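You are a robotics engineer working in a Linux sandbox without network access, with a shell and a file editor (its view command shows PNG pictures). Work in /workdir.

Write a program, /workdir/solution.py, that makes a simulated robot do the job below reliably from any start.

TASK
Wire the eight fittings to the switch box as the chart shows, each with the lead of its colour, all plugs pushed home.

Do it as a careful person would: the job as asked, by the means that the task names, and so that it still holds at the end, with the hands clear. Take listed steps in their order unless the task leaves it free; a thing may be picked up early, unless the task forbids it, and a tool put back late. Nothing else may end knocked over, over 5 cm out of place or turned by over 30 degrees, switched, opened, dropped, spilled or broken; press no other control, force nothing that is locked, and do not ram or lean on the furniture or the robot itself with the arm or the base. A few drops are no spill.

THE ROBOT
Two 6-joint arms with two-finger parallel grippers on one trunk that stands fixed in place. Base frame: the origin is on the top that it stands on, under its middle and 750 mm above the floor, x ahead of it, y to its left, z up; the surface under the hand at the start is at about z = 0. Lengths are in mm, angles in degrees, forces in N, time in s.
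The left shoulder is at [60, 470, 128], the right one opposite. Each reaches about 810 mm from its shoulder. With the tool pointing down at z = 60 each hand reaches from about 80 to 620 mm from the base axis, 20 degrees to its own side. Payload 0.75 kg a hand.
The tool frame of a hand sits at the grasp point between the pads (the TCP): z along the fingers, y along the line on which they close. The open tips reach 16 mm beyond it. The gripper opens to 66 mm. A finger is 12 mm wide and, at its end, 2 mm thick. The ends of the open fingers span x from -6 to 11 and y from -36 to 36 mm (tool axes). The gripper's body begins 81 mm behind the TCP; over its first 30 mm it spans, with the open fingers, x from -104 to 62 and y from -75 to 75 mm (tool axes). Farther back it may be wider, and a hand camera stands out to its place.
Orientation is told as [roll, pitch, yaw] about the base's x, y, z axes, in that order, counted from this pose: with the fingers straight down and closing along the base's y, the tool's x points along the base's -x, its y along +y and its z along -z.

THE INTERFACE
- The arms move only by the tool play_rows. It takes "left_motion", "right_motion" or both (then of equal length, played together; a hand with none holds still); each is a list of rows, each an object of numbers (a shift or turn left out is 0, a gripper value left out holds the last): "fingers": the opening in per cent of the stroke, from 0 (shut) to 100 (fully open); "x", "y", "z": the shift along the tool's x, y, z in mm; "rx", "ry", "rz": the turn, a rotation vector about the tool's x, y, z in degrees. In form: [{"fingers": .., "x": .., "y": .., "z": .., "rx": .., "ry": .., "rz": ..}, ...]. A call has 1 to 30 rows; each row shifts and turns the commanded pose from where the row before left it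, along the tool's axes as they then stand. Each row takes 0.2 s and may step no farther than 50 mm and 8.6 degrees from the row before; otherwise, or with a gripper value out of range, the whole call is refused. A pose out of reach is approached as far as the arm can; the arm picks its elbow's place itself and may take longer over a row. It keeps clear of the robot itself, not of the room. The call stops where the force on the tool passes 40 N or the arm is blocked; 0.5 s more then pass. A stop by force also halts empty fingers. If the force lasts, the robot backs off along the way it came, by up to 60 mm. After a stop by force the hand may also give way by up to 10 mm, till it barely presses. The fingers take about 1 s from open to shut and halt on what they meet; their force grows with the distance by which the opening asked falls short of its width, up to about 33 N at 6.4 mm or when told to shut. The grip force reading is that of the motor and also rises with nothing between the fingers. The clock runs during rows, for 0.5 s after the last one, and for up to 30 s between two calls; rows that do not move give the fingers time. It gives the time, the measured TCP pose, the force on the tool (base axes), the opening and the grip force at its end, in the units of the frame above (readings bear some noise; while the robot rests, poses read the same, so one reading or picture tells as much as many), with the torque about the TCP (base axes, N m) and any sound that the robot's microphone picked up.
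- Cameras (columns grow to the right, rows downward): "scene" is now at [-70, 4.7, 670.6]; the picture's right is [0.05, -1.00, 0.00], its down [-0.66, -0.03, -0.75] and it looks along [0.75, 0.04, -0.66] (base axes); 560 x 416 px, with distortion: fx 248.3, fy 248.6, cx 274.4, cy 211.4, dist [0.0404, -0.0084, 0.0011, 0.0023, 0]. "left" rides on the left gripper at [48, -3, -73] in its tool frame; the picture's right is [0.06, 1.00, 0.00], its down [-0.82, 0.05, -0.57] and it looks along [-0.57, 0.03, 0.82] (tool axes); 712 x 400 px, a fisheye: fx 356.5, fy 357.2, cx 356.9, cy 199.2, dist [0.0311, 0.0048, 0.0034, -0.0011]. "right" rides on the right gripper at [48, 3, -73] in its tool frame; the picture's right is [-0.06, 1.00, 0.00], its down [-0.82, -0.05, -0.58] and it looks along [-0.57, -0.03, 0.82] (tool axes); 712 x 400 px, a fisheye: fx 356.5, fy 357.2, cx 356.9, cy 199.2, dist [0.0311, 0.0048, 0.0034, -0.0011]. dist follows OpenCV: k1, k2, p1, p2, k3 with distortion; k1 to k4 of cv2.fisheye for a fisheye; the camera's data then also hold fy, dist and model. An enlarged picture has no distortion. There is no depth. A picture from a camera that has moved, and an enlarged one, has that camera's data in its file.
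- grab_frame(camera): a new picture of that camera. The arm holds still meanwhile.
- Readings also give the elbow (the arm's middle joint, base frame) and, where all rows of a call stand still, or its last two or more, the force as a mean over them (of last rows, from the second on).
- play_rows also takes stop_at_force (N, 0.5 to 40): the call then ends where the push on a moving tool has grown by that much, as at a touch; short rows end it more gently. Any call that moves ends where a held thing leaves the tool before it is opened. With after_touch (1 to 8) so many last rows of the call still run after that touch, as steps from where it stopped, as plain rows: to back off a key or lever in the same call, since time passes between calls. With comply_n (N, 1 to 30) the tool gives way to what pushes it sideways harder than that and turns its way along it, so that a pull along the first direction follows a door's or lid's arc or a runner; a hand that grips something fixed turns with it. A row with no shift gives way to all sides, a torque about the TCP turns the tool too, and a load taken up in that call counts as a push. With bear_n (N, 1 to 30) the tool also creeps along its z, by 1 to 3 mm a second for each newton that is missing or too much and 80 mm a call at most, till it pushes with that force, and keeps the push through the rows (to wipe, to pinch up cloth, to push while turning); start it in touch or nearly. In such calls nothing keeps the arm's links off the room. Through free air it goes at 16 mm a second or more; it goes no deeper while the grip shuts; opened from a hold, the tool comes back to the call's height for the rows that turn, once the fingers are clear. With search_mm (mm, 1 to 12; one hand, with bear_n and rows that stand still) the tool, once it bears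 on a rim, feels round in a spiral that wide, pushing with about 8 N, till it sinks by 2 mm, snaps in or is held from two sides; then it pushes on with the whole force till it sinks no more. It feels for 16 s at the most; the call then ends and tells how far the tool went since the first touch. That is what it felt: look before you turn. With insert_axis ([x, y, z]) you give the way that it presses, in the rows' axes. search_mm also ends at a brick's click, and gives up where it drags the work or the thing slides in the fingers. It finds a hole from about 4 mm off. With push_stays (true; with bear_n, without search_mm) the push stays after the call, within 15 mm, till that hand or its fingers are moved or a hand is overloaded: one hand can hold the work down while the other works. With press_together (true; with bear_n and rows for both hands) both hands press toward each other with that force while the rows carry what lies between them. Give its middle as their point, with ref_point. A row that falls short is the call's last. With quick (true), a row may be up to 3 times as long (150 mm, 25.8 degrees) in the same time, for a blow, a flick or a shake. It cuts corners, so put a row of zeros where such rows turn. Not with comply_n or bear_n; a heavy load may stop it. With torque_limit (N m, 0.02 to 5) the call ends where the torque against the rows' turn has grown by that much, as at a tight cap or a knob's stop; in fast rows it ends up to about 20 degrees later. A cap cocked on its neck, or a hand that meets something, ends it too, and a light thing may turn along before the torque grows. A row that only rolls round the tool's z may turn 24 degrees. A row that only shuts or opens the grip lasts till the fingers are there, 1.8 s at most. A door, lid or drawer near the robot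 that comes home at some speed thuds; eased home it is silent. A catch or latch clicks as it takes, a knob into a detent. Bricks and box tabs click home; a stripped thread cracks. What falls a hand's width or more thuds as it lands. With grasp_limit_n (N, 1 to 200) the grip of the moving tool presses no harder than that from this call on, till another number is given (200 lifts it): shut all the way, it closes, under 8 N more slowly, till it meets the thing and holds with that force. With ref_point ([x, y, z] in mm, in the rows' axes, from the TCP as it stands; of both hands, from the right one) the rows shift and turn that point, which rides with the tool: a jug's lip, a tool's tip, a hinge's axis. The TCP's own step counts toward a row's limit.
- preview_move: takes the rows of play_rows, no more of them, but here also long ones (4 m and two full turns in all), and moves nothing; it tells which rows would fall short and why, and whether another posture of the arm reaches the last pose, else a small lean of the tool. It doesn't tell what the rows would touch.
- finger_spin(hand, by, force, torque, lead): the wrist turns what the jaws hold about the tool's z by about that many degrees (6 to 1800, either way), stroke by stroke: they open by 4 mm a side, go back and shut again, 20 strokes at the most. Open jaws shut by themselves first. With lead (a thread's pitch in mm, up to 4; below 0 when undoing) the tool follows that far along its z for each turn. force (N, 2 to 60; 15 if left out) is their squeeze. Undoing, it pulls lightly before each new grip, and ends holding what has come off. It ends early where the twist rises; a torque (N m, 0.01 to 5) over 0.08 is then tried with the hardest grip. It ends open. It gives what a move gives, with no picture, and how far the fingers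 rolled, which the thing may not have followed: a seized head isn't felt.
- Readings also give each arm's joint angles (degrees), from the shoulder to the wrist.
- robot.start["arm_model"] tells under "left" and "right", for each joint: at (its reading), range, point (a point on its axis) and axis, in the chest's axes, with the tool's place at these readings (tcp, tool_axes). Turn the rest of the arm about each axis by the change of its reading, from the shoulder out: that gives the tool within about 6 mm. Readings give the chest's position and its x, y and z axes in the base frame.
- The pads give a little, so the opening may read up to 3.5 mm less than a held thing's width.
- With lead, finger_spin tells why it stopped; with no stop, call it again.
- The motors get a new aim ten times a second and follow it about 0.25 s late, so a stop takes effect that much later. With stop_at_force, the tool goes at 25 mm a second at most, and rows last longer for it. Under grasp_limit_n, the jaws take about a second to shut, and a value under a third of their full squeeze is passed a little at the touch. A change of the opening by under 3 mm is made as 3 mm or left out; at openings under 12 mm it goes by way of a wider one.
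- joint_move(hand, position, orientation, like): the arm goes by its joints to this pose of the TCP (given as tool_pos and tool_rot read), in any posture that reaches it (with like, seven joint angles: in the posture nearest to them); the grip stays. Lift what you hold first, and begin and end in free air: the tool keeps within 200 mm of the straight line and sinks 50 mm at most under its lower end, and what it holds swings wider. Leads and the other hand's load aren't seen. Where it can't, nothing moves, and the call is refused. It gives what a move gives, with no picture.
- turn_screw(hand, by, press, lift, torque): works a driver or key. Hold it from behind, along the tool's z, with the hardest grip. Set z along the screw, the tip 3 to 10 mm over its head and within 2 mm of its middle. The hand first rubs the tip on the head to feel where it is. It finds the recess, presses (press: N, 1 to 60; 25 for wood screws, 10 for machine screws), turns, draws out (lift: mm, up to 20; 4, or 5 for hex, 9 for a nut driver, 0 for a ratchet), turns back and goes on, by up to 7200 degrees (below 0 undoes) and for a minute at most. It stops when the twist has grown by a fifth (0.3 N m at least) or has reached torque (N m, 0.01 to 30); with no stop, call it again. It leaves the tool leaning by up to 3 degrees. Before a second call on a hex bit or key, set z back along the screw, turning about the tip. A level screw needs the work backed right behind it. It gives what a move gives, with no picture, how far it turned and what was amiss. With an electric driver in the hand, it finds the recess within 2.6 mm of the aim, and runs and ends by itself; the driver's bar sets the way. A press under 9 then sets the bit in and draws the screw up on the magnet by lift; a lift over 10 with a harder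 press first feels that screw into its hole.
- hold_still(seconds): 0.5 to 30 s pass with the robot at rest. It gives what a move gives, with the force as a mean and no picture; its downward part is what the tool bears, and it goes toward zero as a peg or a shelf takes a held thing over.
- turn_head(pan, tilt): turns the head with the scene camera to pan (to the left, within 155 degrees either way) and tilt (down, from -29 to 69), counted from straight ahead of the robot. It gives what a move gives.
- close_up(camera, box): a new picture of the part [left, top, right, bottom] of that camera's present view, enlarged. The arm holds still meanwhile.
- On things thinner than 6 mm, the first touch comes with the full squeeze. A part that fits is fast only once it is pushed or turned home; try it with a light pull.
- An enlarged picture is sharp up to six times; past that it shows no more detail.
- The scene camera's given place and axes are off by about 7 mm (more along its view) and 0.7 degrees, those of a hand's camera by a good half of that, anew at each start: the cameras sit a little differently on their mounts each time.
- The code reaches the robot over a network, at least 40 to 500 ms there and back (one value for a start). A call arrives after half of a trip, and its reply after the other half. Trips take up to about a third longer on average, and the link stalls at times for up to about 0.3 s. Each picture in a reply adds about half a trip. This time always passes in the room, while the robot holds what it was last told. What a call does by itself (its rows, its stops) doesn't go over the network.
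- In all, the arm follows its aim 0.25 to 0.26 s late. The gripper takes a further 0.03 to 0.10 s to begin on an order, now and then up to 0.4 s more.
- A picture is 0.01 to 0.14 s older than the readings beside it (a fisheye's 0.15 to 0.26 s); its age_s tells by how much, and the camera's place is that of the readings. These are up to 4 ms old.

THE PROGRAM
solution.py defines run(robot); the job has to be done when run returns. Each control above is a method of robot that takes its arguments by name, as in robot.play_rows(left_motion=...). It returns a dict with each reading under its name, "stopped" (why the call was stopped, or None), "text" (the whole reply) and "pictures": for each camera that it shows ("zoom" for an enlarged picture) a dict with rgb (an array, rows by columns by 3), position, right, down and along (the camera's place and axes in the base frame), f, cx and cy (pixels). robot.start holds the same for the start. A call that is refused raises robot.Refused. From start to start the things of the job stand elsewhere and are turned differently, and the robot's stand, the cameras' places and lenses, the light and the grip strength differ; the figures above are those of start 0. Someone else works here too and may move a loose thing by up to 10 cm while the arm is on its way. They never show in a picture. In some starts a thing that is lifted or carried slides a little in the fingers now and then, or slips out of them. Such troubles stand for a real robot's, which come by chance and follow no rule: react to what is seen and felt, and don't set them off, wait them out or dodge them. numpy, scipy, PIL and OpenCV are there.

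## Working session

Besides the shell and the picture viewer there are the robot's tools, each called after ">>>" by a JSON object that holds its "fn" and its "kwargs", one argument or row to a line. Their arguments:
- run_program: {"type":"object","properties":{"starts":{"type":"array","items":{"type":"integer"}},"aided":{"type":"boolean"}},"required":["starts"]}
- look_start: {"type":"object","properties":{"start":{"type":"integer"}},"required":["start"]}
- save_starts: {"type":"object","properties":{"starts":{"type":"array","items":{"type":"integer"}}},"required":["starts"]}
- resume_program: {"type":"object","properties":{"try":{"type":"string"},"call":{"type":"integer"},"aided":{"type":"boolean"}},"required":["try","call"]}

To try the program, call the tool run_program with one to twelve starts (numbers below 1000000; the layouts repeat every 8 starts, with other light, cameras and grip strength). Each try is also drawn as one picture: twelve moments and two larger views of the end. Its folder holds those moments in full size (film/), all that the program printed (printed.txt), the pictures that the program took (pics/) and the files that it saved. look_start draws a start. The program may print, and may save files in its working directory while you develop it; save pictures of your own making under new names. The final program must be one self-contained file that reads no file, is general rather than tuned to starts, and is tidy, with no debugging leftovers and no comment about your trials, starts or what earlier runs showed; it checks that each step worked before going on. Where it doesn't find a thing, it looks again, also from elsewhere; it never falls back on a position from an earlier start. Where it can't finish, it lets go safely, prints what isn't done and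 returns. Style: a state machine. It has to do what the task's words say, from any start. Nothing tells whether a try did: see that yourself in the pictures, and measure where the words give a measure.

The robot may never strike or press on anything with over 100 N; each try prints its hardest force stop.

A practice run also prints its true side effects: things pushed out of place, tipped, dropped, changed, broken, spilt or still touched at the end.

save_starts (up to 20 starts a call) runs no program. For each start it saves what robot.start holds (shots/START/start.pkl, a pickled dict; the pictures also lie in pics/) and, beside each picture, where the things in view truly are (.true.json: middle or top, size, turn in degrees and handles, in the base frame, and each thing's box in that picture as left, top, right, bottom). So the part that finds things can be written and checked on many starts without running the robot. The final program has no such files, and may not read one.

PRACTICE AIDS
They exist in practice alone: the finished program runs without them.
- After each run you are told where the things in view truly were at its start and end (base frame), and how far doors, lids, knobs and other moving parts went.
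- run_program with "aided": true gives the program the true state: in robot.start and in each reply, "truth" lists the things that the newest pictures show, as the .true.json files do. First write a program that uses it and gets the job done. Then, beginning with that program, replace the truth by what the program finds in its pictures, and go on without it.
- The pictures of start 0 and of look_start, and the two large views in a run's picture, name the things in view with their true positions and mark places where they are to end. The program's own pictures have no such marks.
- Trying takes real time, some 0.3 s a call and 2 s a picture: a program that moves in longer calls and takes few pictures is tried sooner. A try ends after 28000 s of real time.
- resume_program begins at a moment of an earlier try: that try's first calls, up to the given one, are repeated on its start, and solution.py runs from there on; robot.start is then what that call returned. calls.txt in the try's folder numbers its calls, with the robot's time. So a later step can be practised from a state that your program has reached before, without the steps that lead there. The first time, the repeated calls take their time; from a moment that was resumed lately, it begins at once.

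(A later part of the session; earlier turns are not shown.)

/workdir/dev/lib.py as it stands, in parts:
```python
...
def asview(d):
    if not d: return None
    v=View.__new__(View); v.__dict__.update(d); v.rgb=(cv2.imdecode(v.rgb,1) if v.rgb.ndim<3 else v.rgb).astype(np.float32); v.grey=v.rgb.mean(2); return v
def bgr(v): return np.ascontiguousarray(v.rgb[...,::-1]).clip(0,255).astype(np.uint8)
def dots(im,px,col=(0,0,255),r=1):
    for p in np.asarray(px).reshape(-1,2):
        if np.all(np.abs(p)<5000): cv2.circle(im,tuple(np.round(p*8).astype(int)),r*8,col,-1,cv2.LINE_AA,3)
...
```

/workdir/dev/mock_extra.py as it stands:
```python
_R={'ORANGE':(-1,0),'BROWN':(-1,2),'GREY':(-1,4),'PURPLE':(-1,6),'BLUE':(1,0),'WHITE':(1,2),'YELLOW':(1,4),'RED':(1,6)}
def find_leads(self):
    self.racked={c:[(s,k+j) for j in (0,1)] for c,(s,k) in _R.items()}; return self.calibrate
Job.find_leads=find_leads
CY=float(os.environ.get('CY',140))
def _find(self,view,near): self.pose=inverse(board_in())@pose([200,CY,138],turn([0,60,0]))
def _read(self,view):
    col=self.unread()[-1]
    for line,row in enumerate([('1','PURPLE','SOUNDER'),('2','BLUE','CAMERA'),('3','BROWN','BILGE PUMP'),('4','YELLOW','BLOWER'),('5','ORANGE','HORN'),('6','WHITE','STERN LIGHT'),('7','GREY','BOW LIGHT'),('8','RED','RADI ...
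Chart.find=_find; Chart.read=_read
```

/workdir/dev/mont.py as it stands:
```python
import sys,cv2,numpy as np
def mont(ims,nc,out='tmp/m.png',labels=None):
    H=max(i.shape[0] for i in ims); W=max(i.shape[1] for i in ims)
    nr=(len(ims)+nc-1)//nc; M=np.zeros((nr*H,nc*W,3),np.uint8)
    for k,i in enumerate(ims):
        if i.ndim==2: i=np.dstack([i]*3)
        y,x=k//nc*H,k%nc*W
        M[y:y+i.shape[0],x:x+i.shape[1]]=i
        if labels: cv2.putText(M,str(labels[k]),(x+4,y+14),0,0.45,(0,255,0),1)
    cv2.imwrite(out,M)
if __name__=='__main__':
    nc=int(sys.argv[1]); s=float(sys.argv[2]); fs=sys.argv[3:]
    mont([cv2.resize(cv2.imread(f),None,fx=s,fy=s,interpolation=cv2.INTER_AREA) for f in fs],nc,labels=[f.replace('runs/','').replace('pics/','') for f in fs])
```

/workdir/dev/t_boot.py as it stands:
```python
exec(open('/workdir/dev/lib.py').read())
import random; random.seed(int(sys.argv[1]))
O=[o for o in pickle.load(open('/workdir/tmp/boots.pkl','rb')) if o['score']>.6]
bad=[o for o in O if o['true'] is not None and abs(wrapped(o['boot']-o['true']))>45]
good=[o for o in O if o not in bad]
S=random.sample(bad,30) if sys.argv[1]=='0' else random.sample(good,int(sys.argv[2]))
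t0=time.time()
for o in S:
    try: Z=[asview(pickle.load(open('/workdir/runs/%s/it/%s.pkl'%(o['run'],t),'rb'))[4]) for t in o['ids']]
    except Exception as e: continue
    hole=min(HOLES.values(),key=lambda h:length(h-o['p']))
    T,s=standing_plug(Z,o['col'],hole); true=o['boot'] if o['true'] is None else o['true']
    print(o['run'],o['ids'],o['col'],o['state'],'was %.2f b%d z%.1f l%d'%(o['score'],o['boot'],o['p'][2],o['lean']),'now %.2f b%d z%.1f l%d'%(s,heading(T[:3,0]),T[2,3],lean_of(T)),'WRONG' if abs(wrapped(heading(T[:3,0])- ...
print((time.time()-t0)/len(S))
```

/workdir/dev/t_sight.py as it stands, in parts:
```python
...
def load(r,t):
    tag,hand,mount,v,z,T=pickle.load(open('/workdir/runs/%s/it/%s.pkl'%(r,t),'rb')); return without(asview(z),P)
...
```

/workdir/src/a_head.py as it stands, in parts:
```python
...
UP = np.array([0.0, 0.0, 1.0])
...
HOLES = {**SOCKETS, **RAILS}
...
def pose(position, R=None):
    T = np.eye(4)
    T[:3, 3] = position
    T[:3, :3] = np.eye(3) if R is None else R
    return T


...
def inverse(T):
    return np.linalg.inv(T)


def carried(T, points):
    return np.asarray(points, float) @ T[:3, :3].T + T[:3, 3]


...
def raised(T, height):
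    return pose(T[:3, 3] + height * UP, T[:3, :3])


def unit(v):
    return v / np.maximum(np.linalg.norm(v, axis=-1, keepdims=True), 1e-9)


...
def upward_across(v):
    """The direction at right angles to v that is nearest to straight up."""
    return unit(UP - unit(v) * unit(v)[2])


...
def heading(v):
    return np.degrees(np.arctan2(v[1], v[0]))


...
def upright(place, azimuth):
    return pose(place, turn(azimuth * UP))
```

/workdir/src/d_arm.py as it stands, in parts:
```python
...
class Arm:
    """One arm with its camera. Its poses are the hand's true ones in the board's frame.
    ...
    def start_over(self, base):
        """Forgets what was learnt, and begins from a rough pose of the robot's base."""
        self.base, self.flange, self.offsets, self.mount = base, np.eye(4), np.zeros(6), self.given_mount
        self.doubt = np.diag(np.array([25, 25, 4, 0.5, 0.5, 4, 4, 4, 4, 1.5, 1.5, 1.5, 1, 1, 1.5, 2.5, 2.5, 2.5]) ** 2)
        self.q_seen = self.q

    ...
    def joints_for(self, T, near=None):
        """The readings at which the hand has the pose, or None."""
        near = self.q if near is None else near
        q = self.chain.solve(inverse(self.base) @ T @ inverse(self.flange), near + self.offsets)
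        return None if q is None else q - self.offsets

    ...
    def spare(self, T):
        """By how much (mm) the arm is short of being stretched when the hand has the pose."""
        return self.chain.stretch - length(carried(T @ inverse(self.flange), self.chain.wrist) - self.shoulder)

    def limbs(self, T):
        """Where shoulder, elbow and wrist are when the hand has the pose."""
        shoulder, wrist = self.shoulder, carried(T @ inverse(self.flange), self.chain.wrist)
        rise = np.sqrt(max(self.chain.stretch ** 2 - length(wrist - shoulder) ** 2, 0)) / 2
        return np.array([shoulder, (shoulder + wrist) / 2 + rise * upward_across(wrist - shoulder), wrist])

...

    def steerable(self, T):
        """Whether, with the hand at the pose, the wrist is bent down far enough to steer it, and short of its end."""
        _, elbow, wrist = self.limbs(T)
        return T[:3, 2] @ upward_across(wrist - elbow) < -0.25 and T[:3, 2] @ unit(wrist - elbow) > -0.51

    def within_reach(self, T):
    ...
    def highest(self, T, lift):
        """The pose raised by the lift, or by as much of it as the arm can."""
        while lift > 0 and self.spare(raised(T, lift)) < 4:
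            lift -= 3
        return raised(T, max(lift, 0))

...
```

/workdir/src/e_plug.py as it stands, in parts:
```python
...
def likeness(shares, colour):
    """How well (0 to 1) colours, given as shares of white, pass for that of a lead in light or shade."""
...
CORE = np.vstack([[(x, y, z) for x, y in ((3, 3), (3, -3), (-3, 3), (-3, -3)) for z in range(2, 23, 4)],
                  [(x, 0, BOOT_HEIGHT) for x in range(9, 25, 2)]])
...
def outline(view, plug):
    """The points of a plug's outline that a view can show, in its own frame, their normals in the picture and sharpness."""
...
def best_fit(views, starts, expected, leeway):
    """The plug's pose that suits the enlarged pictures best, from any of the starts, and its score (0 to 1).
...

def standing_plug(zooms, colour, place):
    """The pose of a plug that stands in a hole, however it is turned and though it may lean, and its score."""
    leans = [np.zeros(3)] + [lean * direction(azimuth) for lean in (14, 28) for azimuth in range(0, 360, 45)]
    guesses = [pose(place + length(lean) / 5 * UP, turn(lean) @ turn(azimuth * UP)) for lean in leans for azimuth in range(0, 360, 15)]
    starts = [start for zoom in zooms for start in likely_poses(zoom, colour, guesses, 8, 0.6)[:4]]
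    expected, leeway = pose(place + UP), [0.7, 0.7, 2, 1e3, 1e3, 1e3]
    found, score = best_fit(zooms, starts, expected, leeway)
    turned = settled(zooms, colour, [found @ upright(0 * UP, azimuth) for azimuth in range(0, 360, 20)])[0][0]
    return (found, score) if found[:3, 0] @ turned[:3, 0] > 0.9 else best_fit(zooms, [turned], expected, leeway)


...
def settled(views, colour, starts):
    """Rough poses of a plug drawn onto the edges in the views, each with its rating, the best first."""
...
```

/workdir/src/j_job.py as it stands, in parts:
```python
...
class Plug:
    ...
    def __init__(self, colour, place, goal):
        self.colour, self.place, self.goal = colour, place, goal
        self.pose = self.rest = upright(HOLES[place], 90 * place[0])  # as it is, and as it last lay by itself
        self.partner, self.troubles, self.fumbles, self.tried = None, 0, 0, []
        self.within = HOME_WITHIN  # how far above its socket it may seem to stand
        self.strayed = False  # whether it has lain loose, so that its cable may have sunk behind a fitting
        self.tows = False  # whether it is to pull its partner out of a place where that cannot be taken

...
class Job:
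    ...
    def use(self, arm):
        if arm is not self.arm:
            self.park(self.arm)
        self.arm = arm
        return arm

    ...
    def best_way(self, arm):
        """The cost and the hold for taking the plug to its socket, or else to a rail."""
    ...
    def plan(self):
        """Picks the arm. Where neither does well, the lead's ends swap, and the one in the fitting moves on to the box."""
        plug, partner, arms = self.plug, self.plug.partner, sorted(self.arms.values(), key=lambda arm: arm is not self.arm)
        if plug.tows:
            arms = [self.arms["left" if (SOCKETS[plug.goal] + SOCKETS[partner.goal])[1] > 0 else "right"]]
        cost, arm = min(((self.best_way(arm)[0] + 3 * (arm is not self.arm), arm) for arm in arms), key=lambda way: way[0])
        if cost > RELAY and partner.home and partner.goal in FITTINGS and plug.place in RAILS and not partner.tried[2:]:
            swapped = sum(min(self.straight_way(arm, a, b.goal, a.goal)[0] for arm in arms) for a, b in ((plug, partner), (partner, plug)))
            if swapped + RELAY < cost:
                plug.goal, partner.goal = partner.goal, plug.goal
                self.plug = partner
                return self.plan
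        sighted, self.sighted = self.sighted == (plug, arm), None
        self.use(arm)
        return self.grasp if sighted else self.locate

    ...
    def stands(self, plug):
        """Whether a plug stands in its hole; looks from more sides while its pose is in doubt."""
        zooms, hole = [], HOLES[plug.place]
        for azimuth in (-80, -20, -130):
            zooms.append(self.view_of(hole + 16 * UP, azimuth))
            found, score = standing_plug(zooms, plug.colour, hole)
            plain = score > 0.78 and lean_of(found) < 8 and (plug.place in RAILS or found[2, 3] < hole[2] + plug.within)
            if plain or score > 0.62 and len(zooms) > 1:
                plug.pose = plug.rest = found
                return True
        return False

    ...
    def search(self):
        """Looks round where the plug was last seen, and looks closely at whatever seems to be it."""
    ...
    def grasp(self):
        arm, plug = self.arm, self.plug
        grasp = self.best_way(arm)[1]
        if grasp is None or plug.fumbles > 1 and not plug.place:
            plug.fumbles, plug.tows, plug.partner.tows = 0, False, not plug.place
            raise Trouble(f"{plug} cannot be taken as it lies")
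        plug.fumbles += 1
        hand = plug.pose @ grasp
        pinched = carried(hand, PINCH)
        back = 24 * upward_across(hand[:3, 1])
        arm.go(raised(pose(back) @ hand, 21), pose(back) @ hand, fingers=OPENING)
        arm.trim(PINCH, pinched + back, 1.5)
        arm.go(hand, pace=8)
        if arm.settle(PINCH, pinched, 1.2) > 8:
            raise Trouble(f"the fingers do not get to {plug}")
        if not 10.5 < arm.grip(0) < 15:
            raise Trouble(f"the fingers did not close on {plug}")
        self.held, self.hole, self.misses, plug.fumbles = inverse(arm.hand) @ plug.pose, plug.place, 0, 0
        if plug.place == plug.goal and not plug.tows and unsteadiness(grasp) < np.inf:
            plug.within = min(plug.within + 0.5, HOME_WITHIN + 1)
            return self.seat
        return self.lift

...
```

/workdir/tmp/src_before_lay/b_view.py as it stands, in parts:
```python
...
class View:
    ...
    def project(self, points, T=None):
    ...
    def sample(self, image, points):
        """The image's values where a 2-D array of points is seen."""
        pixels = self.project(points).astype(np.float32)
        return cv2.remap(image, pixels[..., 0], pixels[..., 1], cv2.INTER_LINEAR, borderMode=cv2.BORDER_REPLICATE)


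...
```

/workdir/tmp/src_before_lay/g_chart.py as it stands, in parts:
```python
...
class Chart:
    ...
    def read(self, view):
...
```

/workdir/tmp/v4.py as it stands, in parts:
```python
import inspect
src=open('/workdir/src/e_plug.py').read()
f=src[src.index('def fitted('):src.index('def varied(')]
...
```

```bash
cd /workdir; cat dev/mock.py | head -70; cat > dev/t_high.py <<'E'
exec(open('/workdir/dev/lib.py').read())
class R: pass
r=R(); r.start=pickle.load(open('/workdir/shots/6/start.pkl','rb'))
a=Arm(r,'right'); print(a.chain.range, a.chain.at)
a.start_over(inverse(upright([466,9.7,0],1.1)))
for run,t in (('029_start310',26),('029_start310',33),('029_start316',124),('029_start317',142)):
    hand=pickle.load(open('/workdir/runs/%s/it/%s.pkl'%(run,t),'rb'))[1]
    q=a.joints_for(hand,a.q); print(run,t,hand[:3,3],q)
    for lift in range(0,200,30):
        T=raised(hand,lift); q2=a.joints_for(T,q); _,e,w=a.limbs(T)
        print('   ',lift,q2,'%.0f'%a.spare(T),'%.1f'%np.degrees(np.arccos(T[:3,2]@unit(w-e))),'%.2f'%(T[:3,2]@upward_across(w-e)))
E
python3 dev/t_high.py
```

```text
"""Kinematic dry run: python3 dev/mock.py start [start ...]"""
import sys,os,pickle,runpy,traceback
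os.chdir('/workdir/tmp')
src=open('/workdir/solution.py').read()
B={0:(510.5,97.6,.9),1:(460,25,0),2:(465.5,48.8,2.6),3:(462,31.2,1.1),4:(460,25,0),5:(460,25,0),6:(466,9.7,1.1),7:(466.5,49.1,.9)}
exec(src)
class Mock:
    class Refused(Exception): pass
    def __init__(s,k):
        s.start=pickle.load(open(f'/workdir/shots/{k}/start.pkl','rb')); s.r=dict(s.start); s.r['text']=''; s.arm={d:Arm(s,d) for d in SIDES}; s.k=k; s.low=[]
    def play_rows(s,**k):
        for d in SIDES:
            a=s.arm[d]
            for row in k.get(d+'_motion',[]):
                v=np.array([row.get(n,0) for n in('x','y','z','rx','ry','rz')]); assert length(v[:3])<=50 and length(v[3:])<=8.6
                T=a.read@pose(v[:3],turn(v[3:])); q=a.chain.solve(T,a.q)
                if q is None: print('  mock: unreachable',T[:3,3]); continue
                a.chart=CH; c=a.clearance(T)
                if c<45: s.low.append((NOW['state'],round(c)))
                a.q,a.read=q,T; s.r['time']=round(s.r['time']+.2,1)
                if 'fingers' in row: s.r[d+'_gripper_width']=max(row['fingers']*.66,12.5)
            s.r[d+'_tool_pos']=a.read[:3,3]; s.r[d+'_tool_rot']=to_angles(a.read[:3,:3]); s.r[d+'_joint angles']=np.insert(a.q,2,0)
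        s.r['time']=round(s.r['time']+.8,1); return dict(s.r)
    def turn_head(s,**k): return s.r
    def hold_still(s,**k): return s.r
    def grab_frame(s,camera): return s.start
    def close_up(s,camera,box): return {'pictures':{'zoom':s.start['pictures'][camera]}}
Arm.play=lambda s,q:(np.zeros(6),np.zeros(6))
Arm.fix=lambda s,v,wide=0:10
def _press(s,p,d,f): s.move(raised(s.hand,-d)); s.reply['text']='snap'
Arm.press=_press
_wrap(Arm,'press',_st('press'))
_init=Job.__init__
def init(s,r): _init(s,r); NOW['job']=s
Job.__init__=init
held_plug=lambda z,c,P,*a,**k:(P,1.0)
def standing_plug(zs,c,place):
    p=NOW['job'].plug; h=heading(p.pose[:3,0])
    if p.place in RAILS and p.partner.place in SOCKETS: h=heading([np.sign(p.partner.pose[0,3]-place[0]),.27*p.place[0]])
    return upright(place,h),1.0
loose_plug=lambda zs,c,m:(NOW['job'].plug.pose,1.0)
white_in=lambda v:np.full(3,200.)
top_colour=lambda v,P:np.array(COLOURS[NOW['job'].plug.colour])*200
for _n in ('held','standing','loose'): _wrap(globals(),_n+'_plug',_fit(_n))
fingertip_shift=lambda *a:(np.zeros(3),1)
dump=lambda:0
if os.path.exists('/workdir/dev/mock_extra.py'): exec(open('/workdir/dev/mock_extra.py').read())
for k in map(int,sys.argv[1:]):
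    BB=eval(os.environ['B']) if 'B' in os.environ else B[k%8]; board_in=lambda *a:upright([*BB[:2],0],BB[2])
    CH=Chart(); CH.pose=pose([200,CY,138],turn([0,60,0])); m=Mock(k); print('start',k); run(m); print('  time',m.r['time'],'low',{t:min(c for u,c in m.low if u==t) for t,_ in m.low})
[[-175.  175.]
 [-104.   70.]
 [   2.  178.]
 [-175.  175.]
 [-105.  126.]
 [-175.  175.]] [40.68  7.54 82.94  0.13 90.81 40.32]
029_start310 26 [-60.52 -41.52  77.74] [50.22 29.46 79.49  5.11 49.29 56.89]
    0 [50.22 29.46 79.49  5.11 49.29 56.89] 104 49.6 -0.76
    30 [50.22 27.72 76.45  4.78 54.06 57.41] 95 54.4 -0.81
    60 [50.22 26.45 72.68  4.51 59.08 57.9 ] 85 59.4 -0.86
    90 [50.22 25.71 68.11  4.29 64.37 58.36] 73 64.7 -0.90
    120 [50.22 25.59 62.58  4.12 70.02 58.81] 60 70.3 -0.94
    150 [50.22 26.24 55.77  3.99 76.15 59.27] 45 76.4 -0.97
    180 [50.22 27.97 47.08  3.9  83.1  59.75] 29 83.3 -0.99
029_start310 33 [-73.35 -43.97  77.98] [54.24 25.3  87.93 -7.52 40.28 64.75]
    0 [54.24 25.3  87.93 -7.52 40.28 64.75] 131 40.7 -0.65
    30 [54.24 23.23 85.17 -6.86 45.07 63.86] 122 45.5 -0.71
    60 [54.24 21.62 81.77 -6.34 50.04 63.08] 111 50.4 -0.77
    90 [54.24 20.49 77.7  -5.91 55.22 62.38] 99 55.6 -0.82
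    120 [54.24 19.89 72.85 -5.57 60.63 61.74] 86 61.0 -0.87
    150 [54.24 19.91 67.1  -5.3  66.35 61.13] 71 66.6 -0.91
    180 [54.24 20.66 60.18 -5.09 72.49 60.54] 54 72.7 -0.95
029_start316 124 [-70.62 -58.63  74.89] [51.94 23.02 92.88 -3.09 35.44 59.89]
    0 [51.94 23.02 92.88 -3.09 35.44 59.89] 147 35.9 -0.59
    30 [51.94 20.75 90.28 -2.77 40.3  59.49] 139 40.7 -0.65
    60 [51.94 18.92 87.08 -2.52 45.33 59.15] 128 45.7 -0.72
    90 [51.94 17.57 83.24 -2.32 50.52 58.85] 116 50.9 -0.78
    120 [51.94 16.72 78.71 -2.16 55.89 58.59] 102 56.2 -0.83
    150 [51.94 16.44 73.4  -2.04 61.48 58.35] 87 61.8 -0.88
    180 [51.94 16.79 67.13 -1.94 67.39 58.12] 71 67.7 -0.92
029_start317 142 [ -65.2  -107.06   68.23] [ 40.54  52.45  41.15  18.16 107.6   56.39]
    0 [ 40.54  52.45  41.15  18.16 107.6   56.39] 21 107.7 -0.91
    30 [ 40.54  52.27  35.76  18.82 112.88  58.27] 14 113.0 -0.87
    60 [ 40.54  53.86  26.94  20.01 119.7   60.95] 6 119.8 -0.82
    90 None -4 129.6 -0.71
    120 None -15 132.0 -0.68
    150 None -27 134.3 -0.65
    180 None -40 136.5 -0.62
```

```bash
cd /workdir; awk '/\[114\] plug/,/\[123\]/' runs/029_start316/log.txt | cut -c1-160 | grep "way\|plug\|^plan"; awk '/\[25\] plug/,/\[27\]/' runs/029_start207/log.txt | cut -c1-160 | head
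```

```text
    [114] plug 0.77 [-50.6 -50.9  43.9] [-49.1  -8.6] loose lean 60 boot -79 col 0.21 
plan t 764.7
    way right 36.2 [ 0. 40. 60.] h 22
    way left 15.7 [  0.  20. 150.] h 18
    [116] plug 0.81 [-50.3 -50.5  42.7] [-49.1  -9. ] loose lean 61 boot -79 col 0.23 
plan t 783.1
    way left 51.7 [ -0. -50. -45.] h 23
    way right 36.3 [ 0. 40. 60.] h 22
    [118] plug 0.77 [-50.8 -50.9  43.7] [-49.1  -8.7] loose lean 61 boot -79 col 0.17 
plan t 802.6
    way right 36.1 [ 0. 40. 60.] h 22
    way left 17.1 [  0.  20. 150.] h 18
    [120] plug 0.83 [-50.4 -50.2  43. ] [-49.1  -9.1] loose lean 61 boot -79 col 0.23 
plan t 821.3
    way left 51.3 [ -0. -50. -45.] h 23
    way right 36.3 [ 0. 40. 60.] h 22
    [122] plug 0.79 [-50.8 -50.7  43.3] [-49.   -8.7] loose lean 60 boot -79 col 0.18 
plan t 840.9
    way right 36.1 [ 0. 40. 60.] h 22
    way left 51.3 [ -0. -50. -45.] h 23
    way right 36.1 [ 0. 40. 60.] h 22
    [25] plug 0.81 [-2.7 77.1 21.6] [ -3.5 -27.7] loose lean 29 boot 110 col 0.11 
plan t 167.3
    way left none
    way right none
grasp t 167.3
    way left none
  TROUBLE the white plug for 6 cannot be taken as it lies
recover t 167.3
    grip t 178.6 [ 18.4  69.4 119.2] [ -0.1  -0.1 -20. ] F [-1.7, 0.7, 0.3] w 28.1 28.1
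take_bearings t 180.9
```

```bash
cd /workdir; python3 - <<'E'
def sub(p,a,b):
    s=open(p).read(); assert s.count(a)==1,(p,a,s.count(a)); open(p,'w').write(s.replace(a,b))
d='src/d_arm.py'
sub(d,'''    def steerable(self, T):
        """Whether, with the hand at the pose, the wrist is bent down far enough to steer it, and short of its end."""
        _, elbow, wrist = self.limbs(T)
        return T[:3, 2] @ upward_across(wrist - elbow) < -0.25 and T[:3, 2] @ unit(wrist - elbow) > -0.51
''','''    def wrist_spare(self, T):
        """By how much (degrees) the wrist is short of its end when the hand has the pose."""
        _, elbow, wrist = self.limbs(T)
        return self.chain.range[4, 1] - np.degrees(np.arccos(np.clip(T[:3, 2] @ unit(wrist - elbow), -1, 1)))

    def steerable(self, T):
        """Whether, with the hand at the pose, the wrist is bent down far enough to steer it, and short of its end."""
        _, elbow, wrist = self.limbs(T)
        return T[:3, 2] @ upward_across(wrist - elbow) < -0.25 and self.wrist_spare(T) > 5.3
''')
sub(d,'''        while lift > 0 and self.spare(raised(T, lift)) < 4:''','''        while lift > 0 and min(self.spare(raised(T, lift)), self.wrist_spare(raised(T, lift))) < 4:''')
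j='src/j_job.py'
sub(j,'''        self.partner, self.troubles, self.fumbles, self.tried = None, 0, 0, []
''','''        self.partner, self.tried = None, []
        self.troubles, self.fumbles, self.handovers = 0, 0, 0
''')
sub(j,'''        plug, partner, arms = self.plug, self.plug.partner, sorted(self.arms.values(), key=lambda arm: arm is not self.arm)
        if plug.tows:
''','''        plug, partner = self.plug, self.plug.partner
        arms = [self.arm] + [arm for arm in self.arms.values() if arm is not self.arm and plug.handovers < 3]
        if plug.tows:
''')
sub(j,'''        self.use(arm)
        return self.grasp if sighted''','''        plug.handovers += arm is not self.arm
        self.use(arm)
        return self.grasp if sighted''')
sub(j,'''        grasp = self.best_way(arm)[1]
''','''        grasp, plug.handovers = self.best_way(arm)[1], 0
''')
sub(j,'standing_plug(zooms, plug.colour, hole)','standing_plug(zooms, plug.colour, hole, heading(plug.pose[:3, 0]))')
e='src/e_plug.py'
sub(e,'def standing_plug(zooms, colour, place):','def standing_plug(zooms, colour, place, last_azimuth):')
sub(e,'''    expected, leeway = pose(place + UP), [0.7, 0.7, 2, 1e3, 1e3, 1e3]
    found, score = best_fit(zooms, starts, expected, leeway)
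''','''    expected, leeway = upright(place + UP, last_azimuth), [0.7, 0.7, 2, 1e3, 1e3, 1e3]
    found, score = best_fit(zooms, starts + [expected], expected, leeway)
''')
sub('dev/mock.py','def standing_plug(zs,c,place):','def standing_plug(zs,c,place,az):')
sub('dev/t_boot.py',"T,s=standing_plug(Z,o['col'],hole); true=o['boot'] if o['true'] is None else o['true']","true=o['boot'] if o['true'] is None else o['true']; T,s=standing_plug(Z,o['col'],hole,90*np.sign(hole[1]) if o['true'] is None else true)")
E
python3 - <<'E'
import pickle
s=pickle.load(open('/workdir/shots/6/start.pkl','rb'))
for k in ('left','right'): print(s['arm_model'][k]['range'])
E
(python3 dev/t_boot.py 1 100 > tmp/w.txt & python3 dev/t_boot.py 0 | grep "WRONG\|^[0-9.]*$"; python3 dev/t_boot.py 2 70 > tmp/w2.txt; wait; grep "WRONG\|^[0-9.]*$" tmp/w.txt tmp/w2.txt); python3 - <<'E'
import re,numpy as np
R=np.array([[float(x) for x in re.search(r'was (\S+) b(\S+) z(\S+) l(\S+) now (\S+) b(\S+) z(\S+) l(\S+)',l).groups()] for f in ('w','w2') for l in open('/workdir/tmp/%s.txt'%f) if 'was' in l])
d=R[:,4:]-R[:,:4]; print(len(R),d.mean(0),np.abs(d).max(0))
E
```

```text
[[-175.0, 175.0], [-104.0, 70.0], [0.0, 0.0], [2.0, 178.0], [-175.0, 175.0], [-105.0, 126.0], [-175.0, 175.0]]
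[[-175.0, 175.0], [-104.0, 70.0], [0.0, 0.0], [2.0, 178.0], [-175.0, 175.0], [-105.0, 126.0], [-175.0, 175.0]]
029_start303 [55] WHITE check was 0.82 b-16 z37.7 l3 now 0.80 b14 z37.6 l3 WRONG
027_start204 [31] WHITE check was 0.84 b18 z36.5 l1 now 0.84 b17 z36.5 l1 WRONG
1.050453241666158
tmp/w.txt:027_start208 [92] BROWN check was 0.88 b-121 z36.3 l2 now 0.87 b73 z36.3 l1 WRONG
tmp/w.txt:1.3934539675712585
tmp/w2.txt:1.512905022076198
170 [-0.00729412  1.18235294 -0.01352941 -0.37647059] [5.00e-02 1.94e+02 5.00e-01 1.00e+00]
```

```bash
cd /workdir; cat > dev/t_boot2.py <<'E'
exec(open('/workdir/dev/lib.py').read())
ims=[]
for r,t,c,h,b in (('029_start303',55,'WHITE','6',111),('027_start204',31,'WHITE','6',110),('027_start208',92,'BROWN','BILGE PUMP',-121)):
    z=asview(pickle.load(open('/workdir/runs/%s/it/%s.pkl'%(r,t),'rb'))[4]); E=upright(HOLES[h]+UP,b)
    T,s=best_fit([z],[E],E,[0.7,0.7,2,1e3,1e3,1e3]); print(r,'true',s,heading(T[:3,0]),T[:3,3])
    for p,q in settled([z],c,[T@upright(0*UP,a) for a in range(0,360,20)])[:6]: print('   %.2f'%q,'%.0f'%heading(p[:3,0]),p[:3,3])
    print('   like',likeness(z.sample(z.rgb, carried(T, CORE)[None])[0] / z.white, c)[-8:], z.sample(z.rgb, carried(T, CORE)[None])[0][-4]/z.white)
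    im=bgr(z); dots(im,z.project(carried(T,outline(z,T)[0]))); ims.append(im)
mont(ims,3)
E
python3 dev/t_boot2.py
```

```text
029_start303 true 0.9354312195802044 112.3965422288827 [29.98 26.33 37.58]
   0.58 6 [27.55 34.26 46.69]
   0.39 111 [26.88 35.43 48.19]
   0.31 -30 [26.87 35.28 48.05]
   0.29 -15 [27.2  35.17 47.75]
   0.28 -89 [26.91 35.22 47.97]
   0.27 51 [27.19 35.82 48.6 ]
   like [1. 1. 1. 1. 1. 1. 1. 1.] [0.79 0.77 0.77]
027_start204 true 0.9636059753343815 110.63981635281897 [30.06 26.12 36.61]
   0.72 109 [27.61 33.05 44.19]
   0.66 12 [28.06 31.9  42.83]
   0.65 -91 [28.2  31.24 42.12]
   0.58 -26 [27.7  32.74 43.81]
   0.58 -127 [28.26 31.59 42.46]
   0.57 26 [27.86 32.68 43.67]
   like [1. 1. 1. 1. 1. 1. 1. 1.] [0.96 0.95 0.93]
027_start208 true 0.8818410276224685 -120.96364504759981 [ 96.34 -99.86  36.3 ]
   0.87 75 [ 96.43 -99.8   36.25]
   0.84 -121 [ 96.26 -99.95  36.35]
   0.58 40 [ 96.48 -99.77  36.22]
   0.57 59 [ 96.26 -99.96  36.34]
   0.54 -136 [  96.17 -100.07   36.41]
   0.39 -89 [ 96.44 -99.77  36.25]
   like [0.85 0.71 0.64 0.83 0.99 1.   1.   1.  ] [0.38 0.25 0.17]
```

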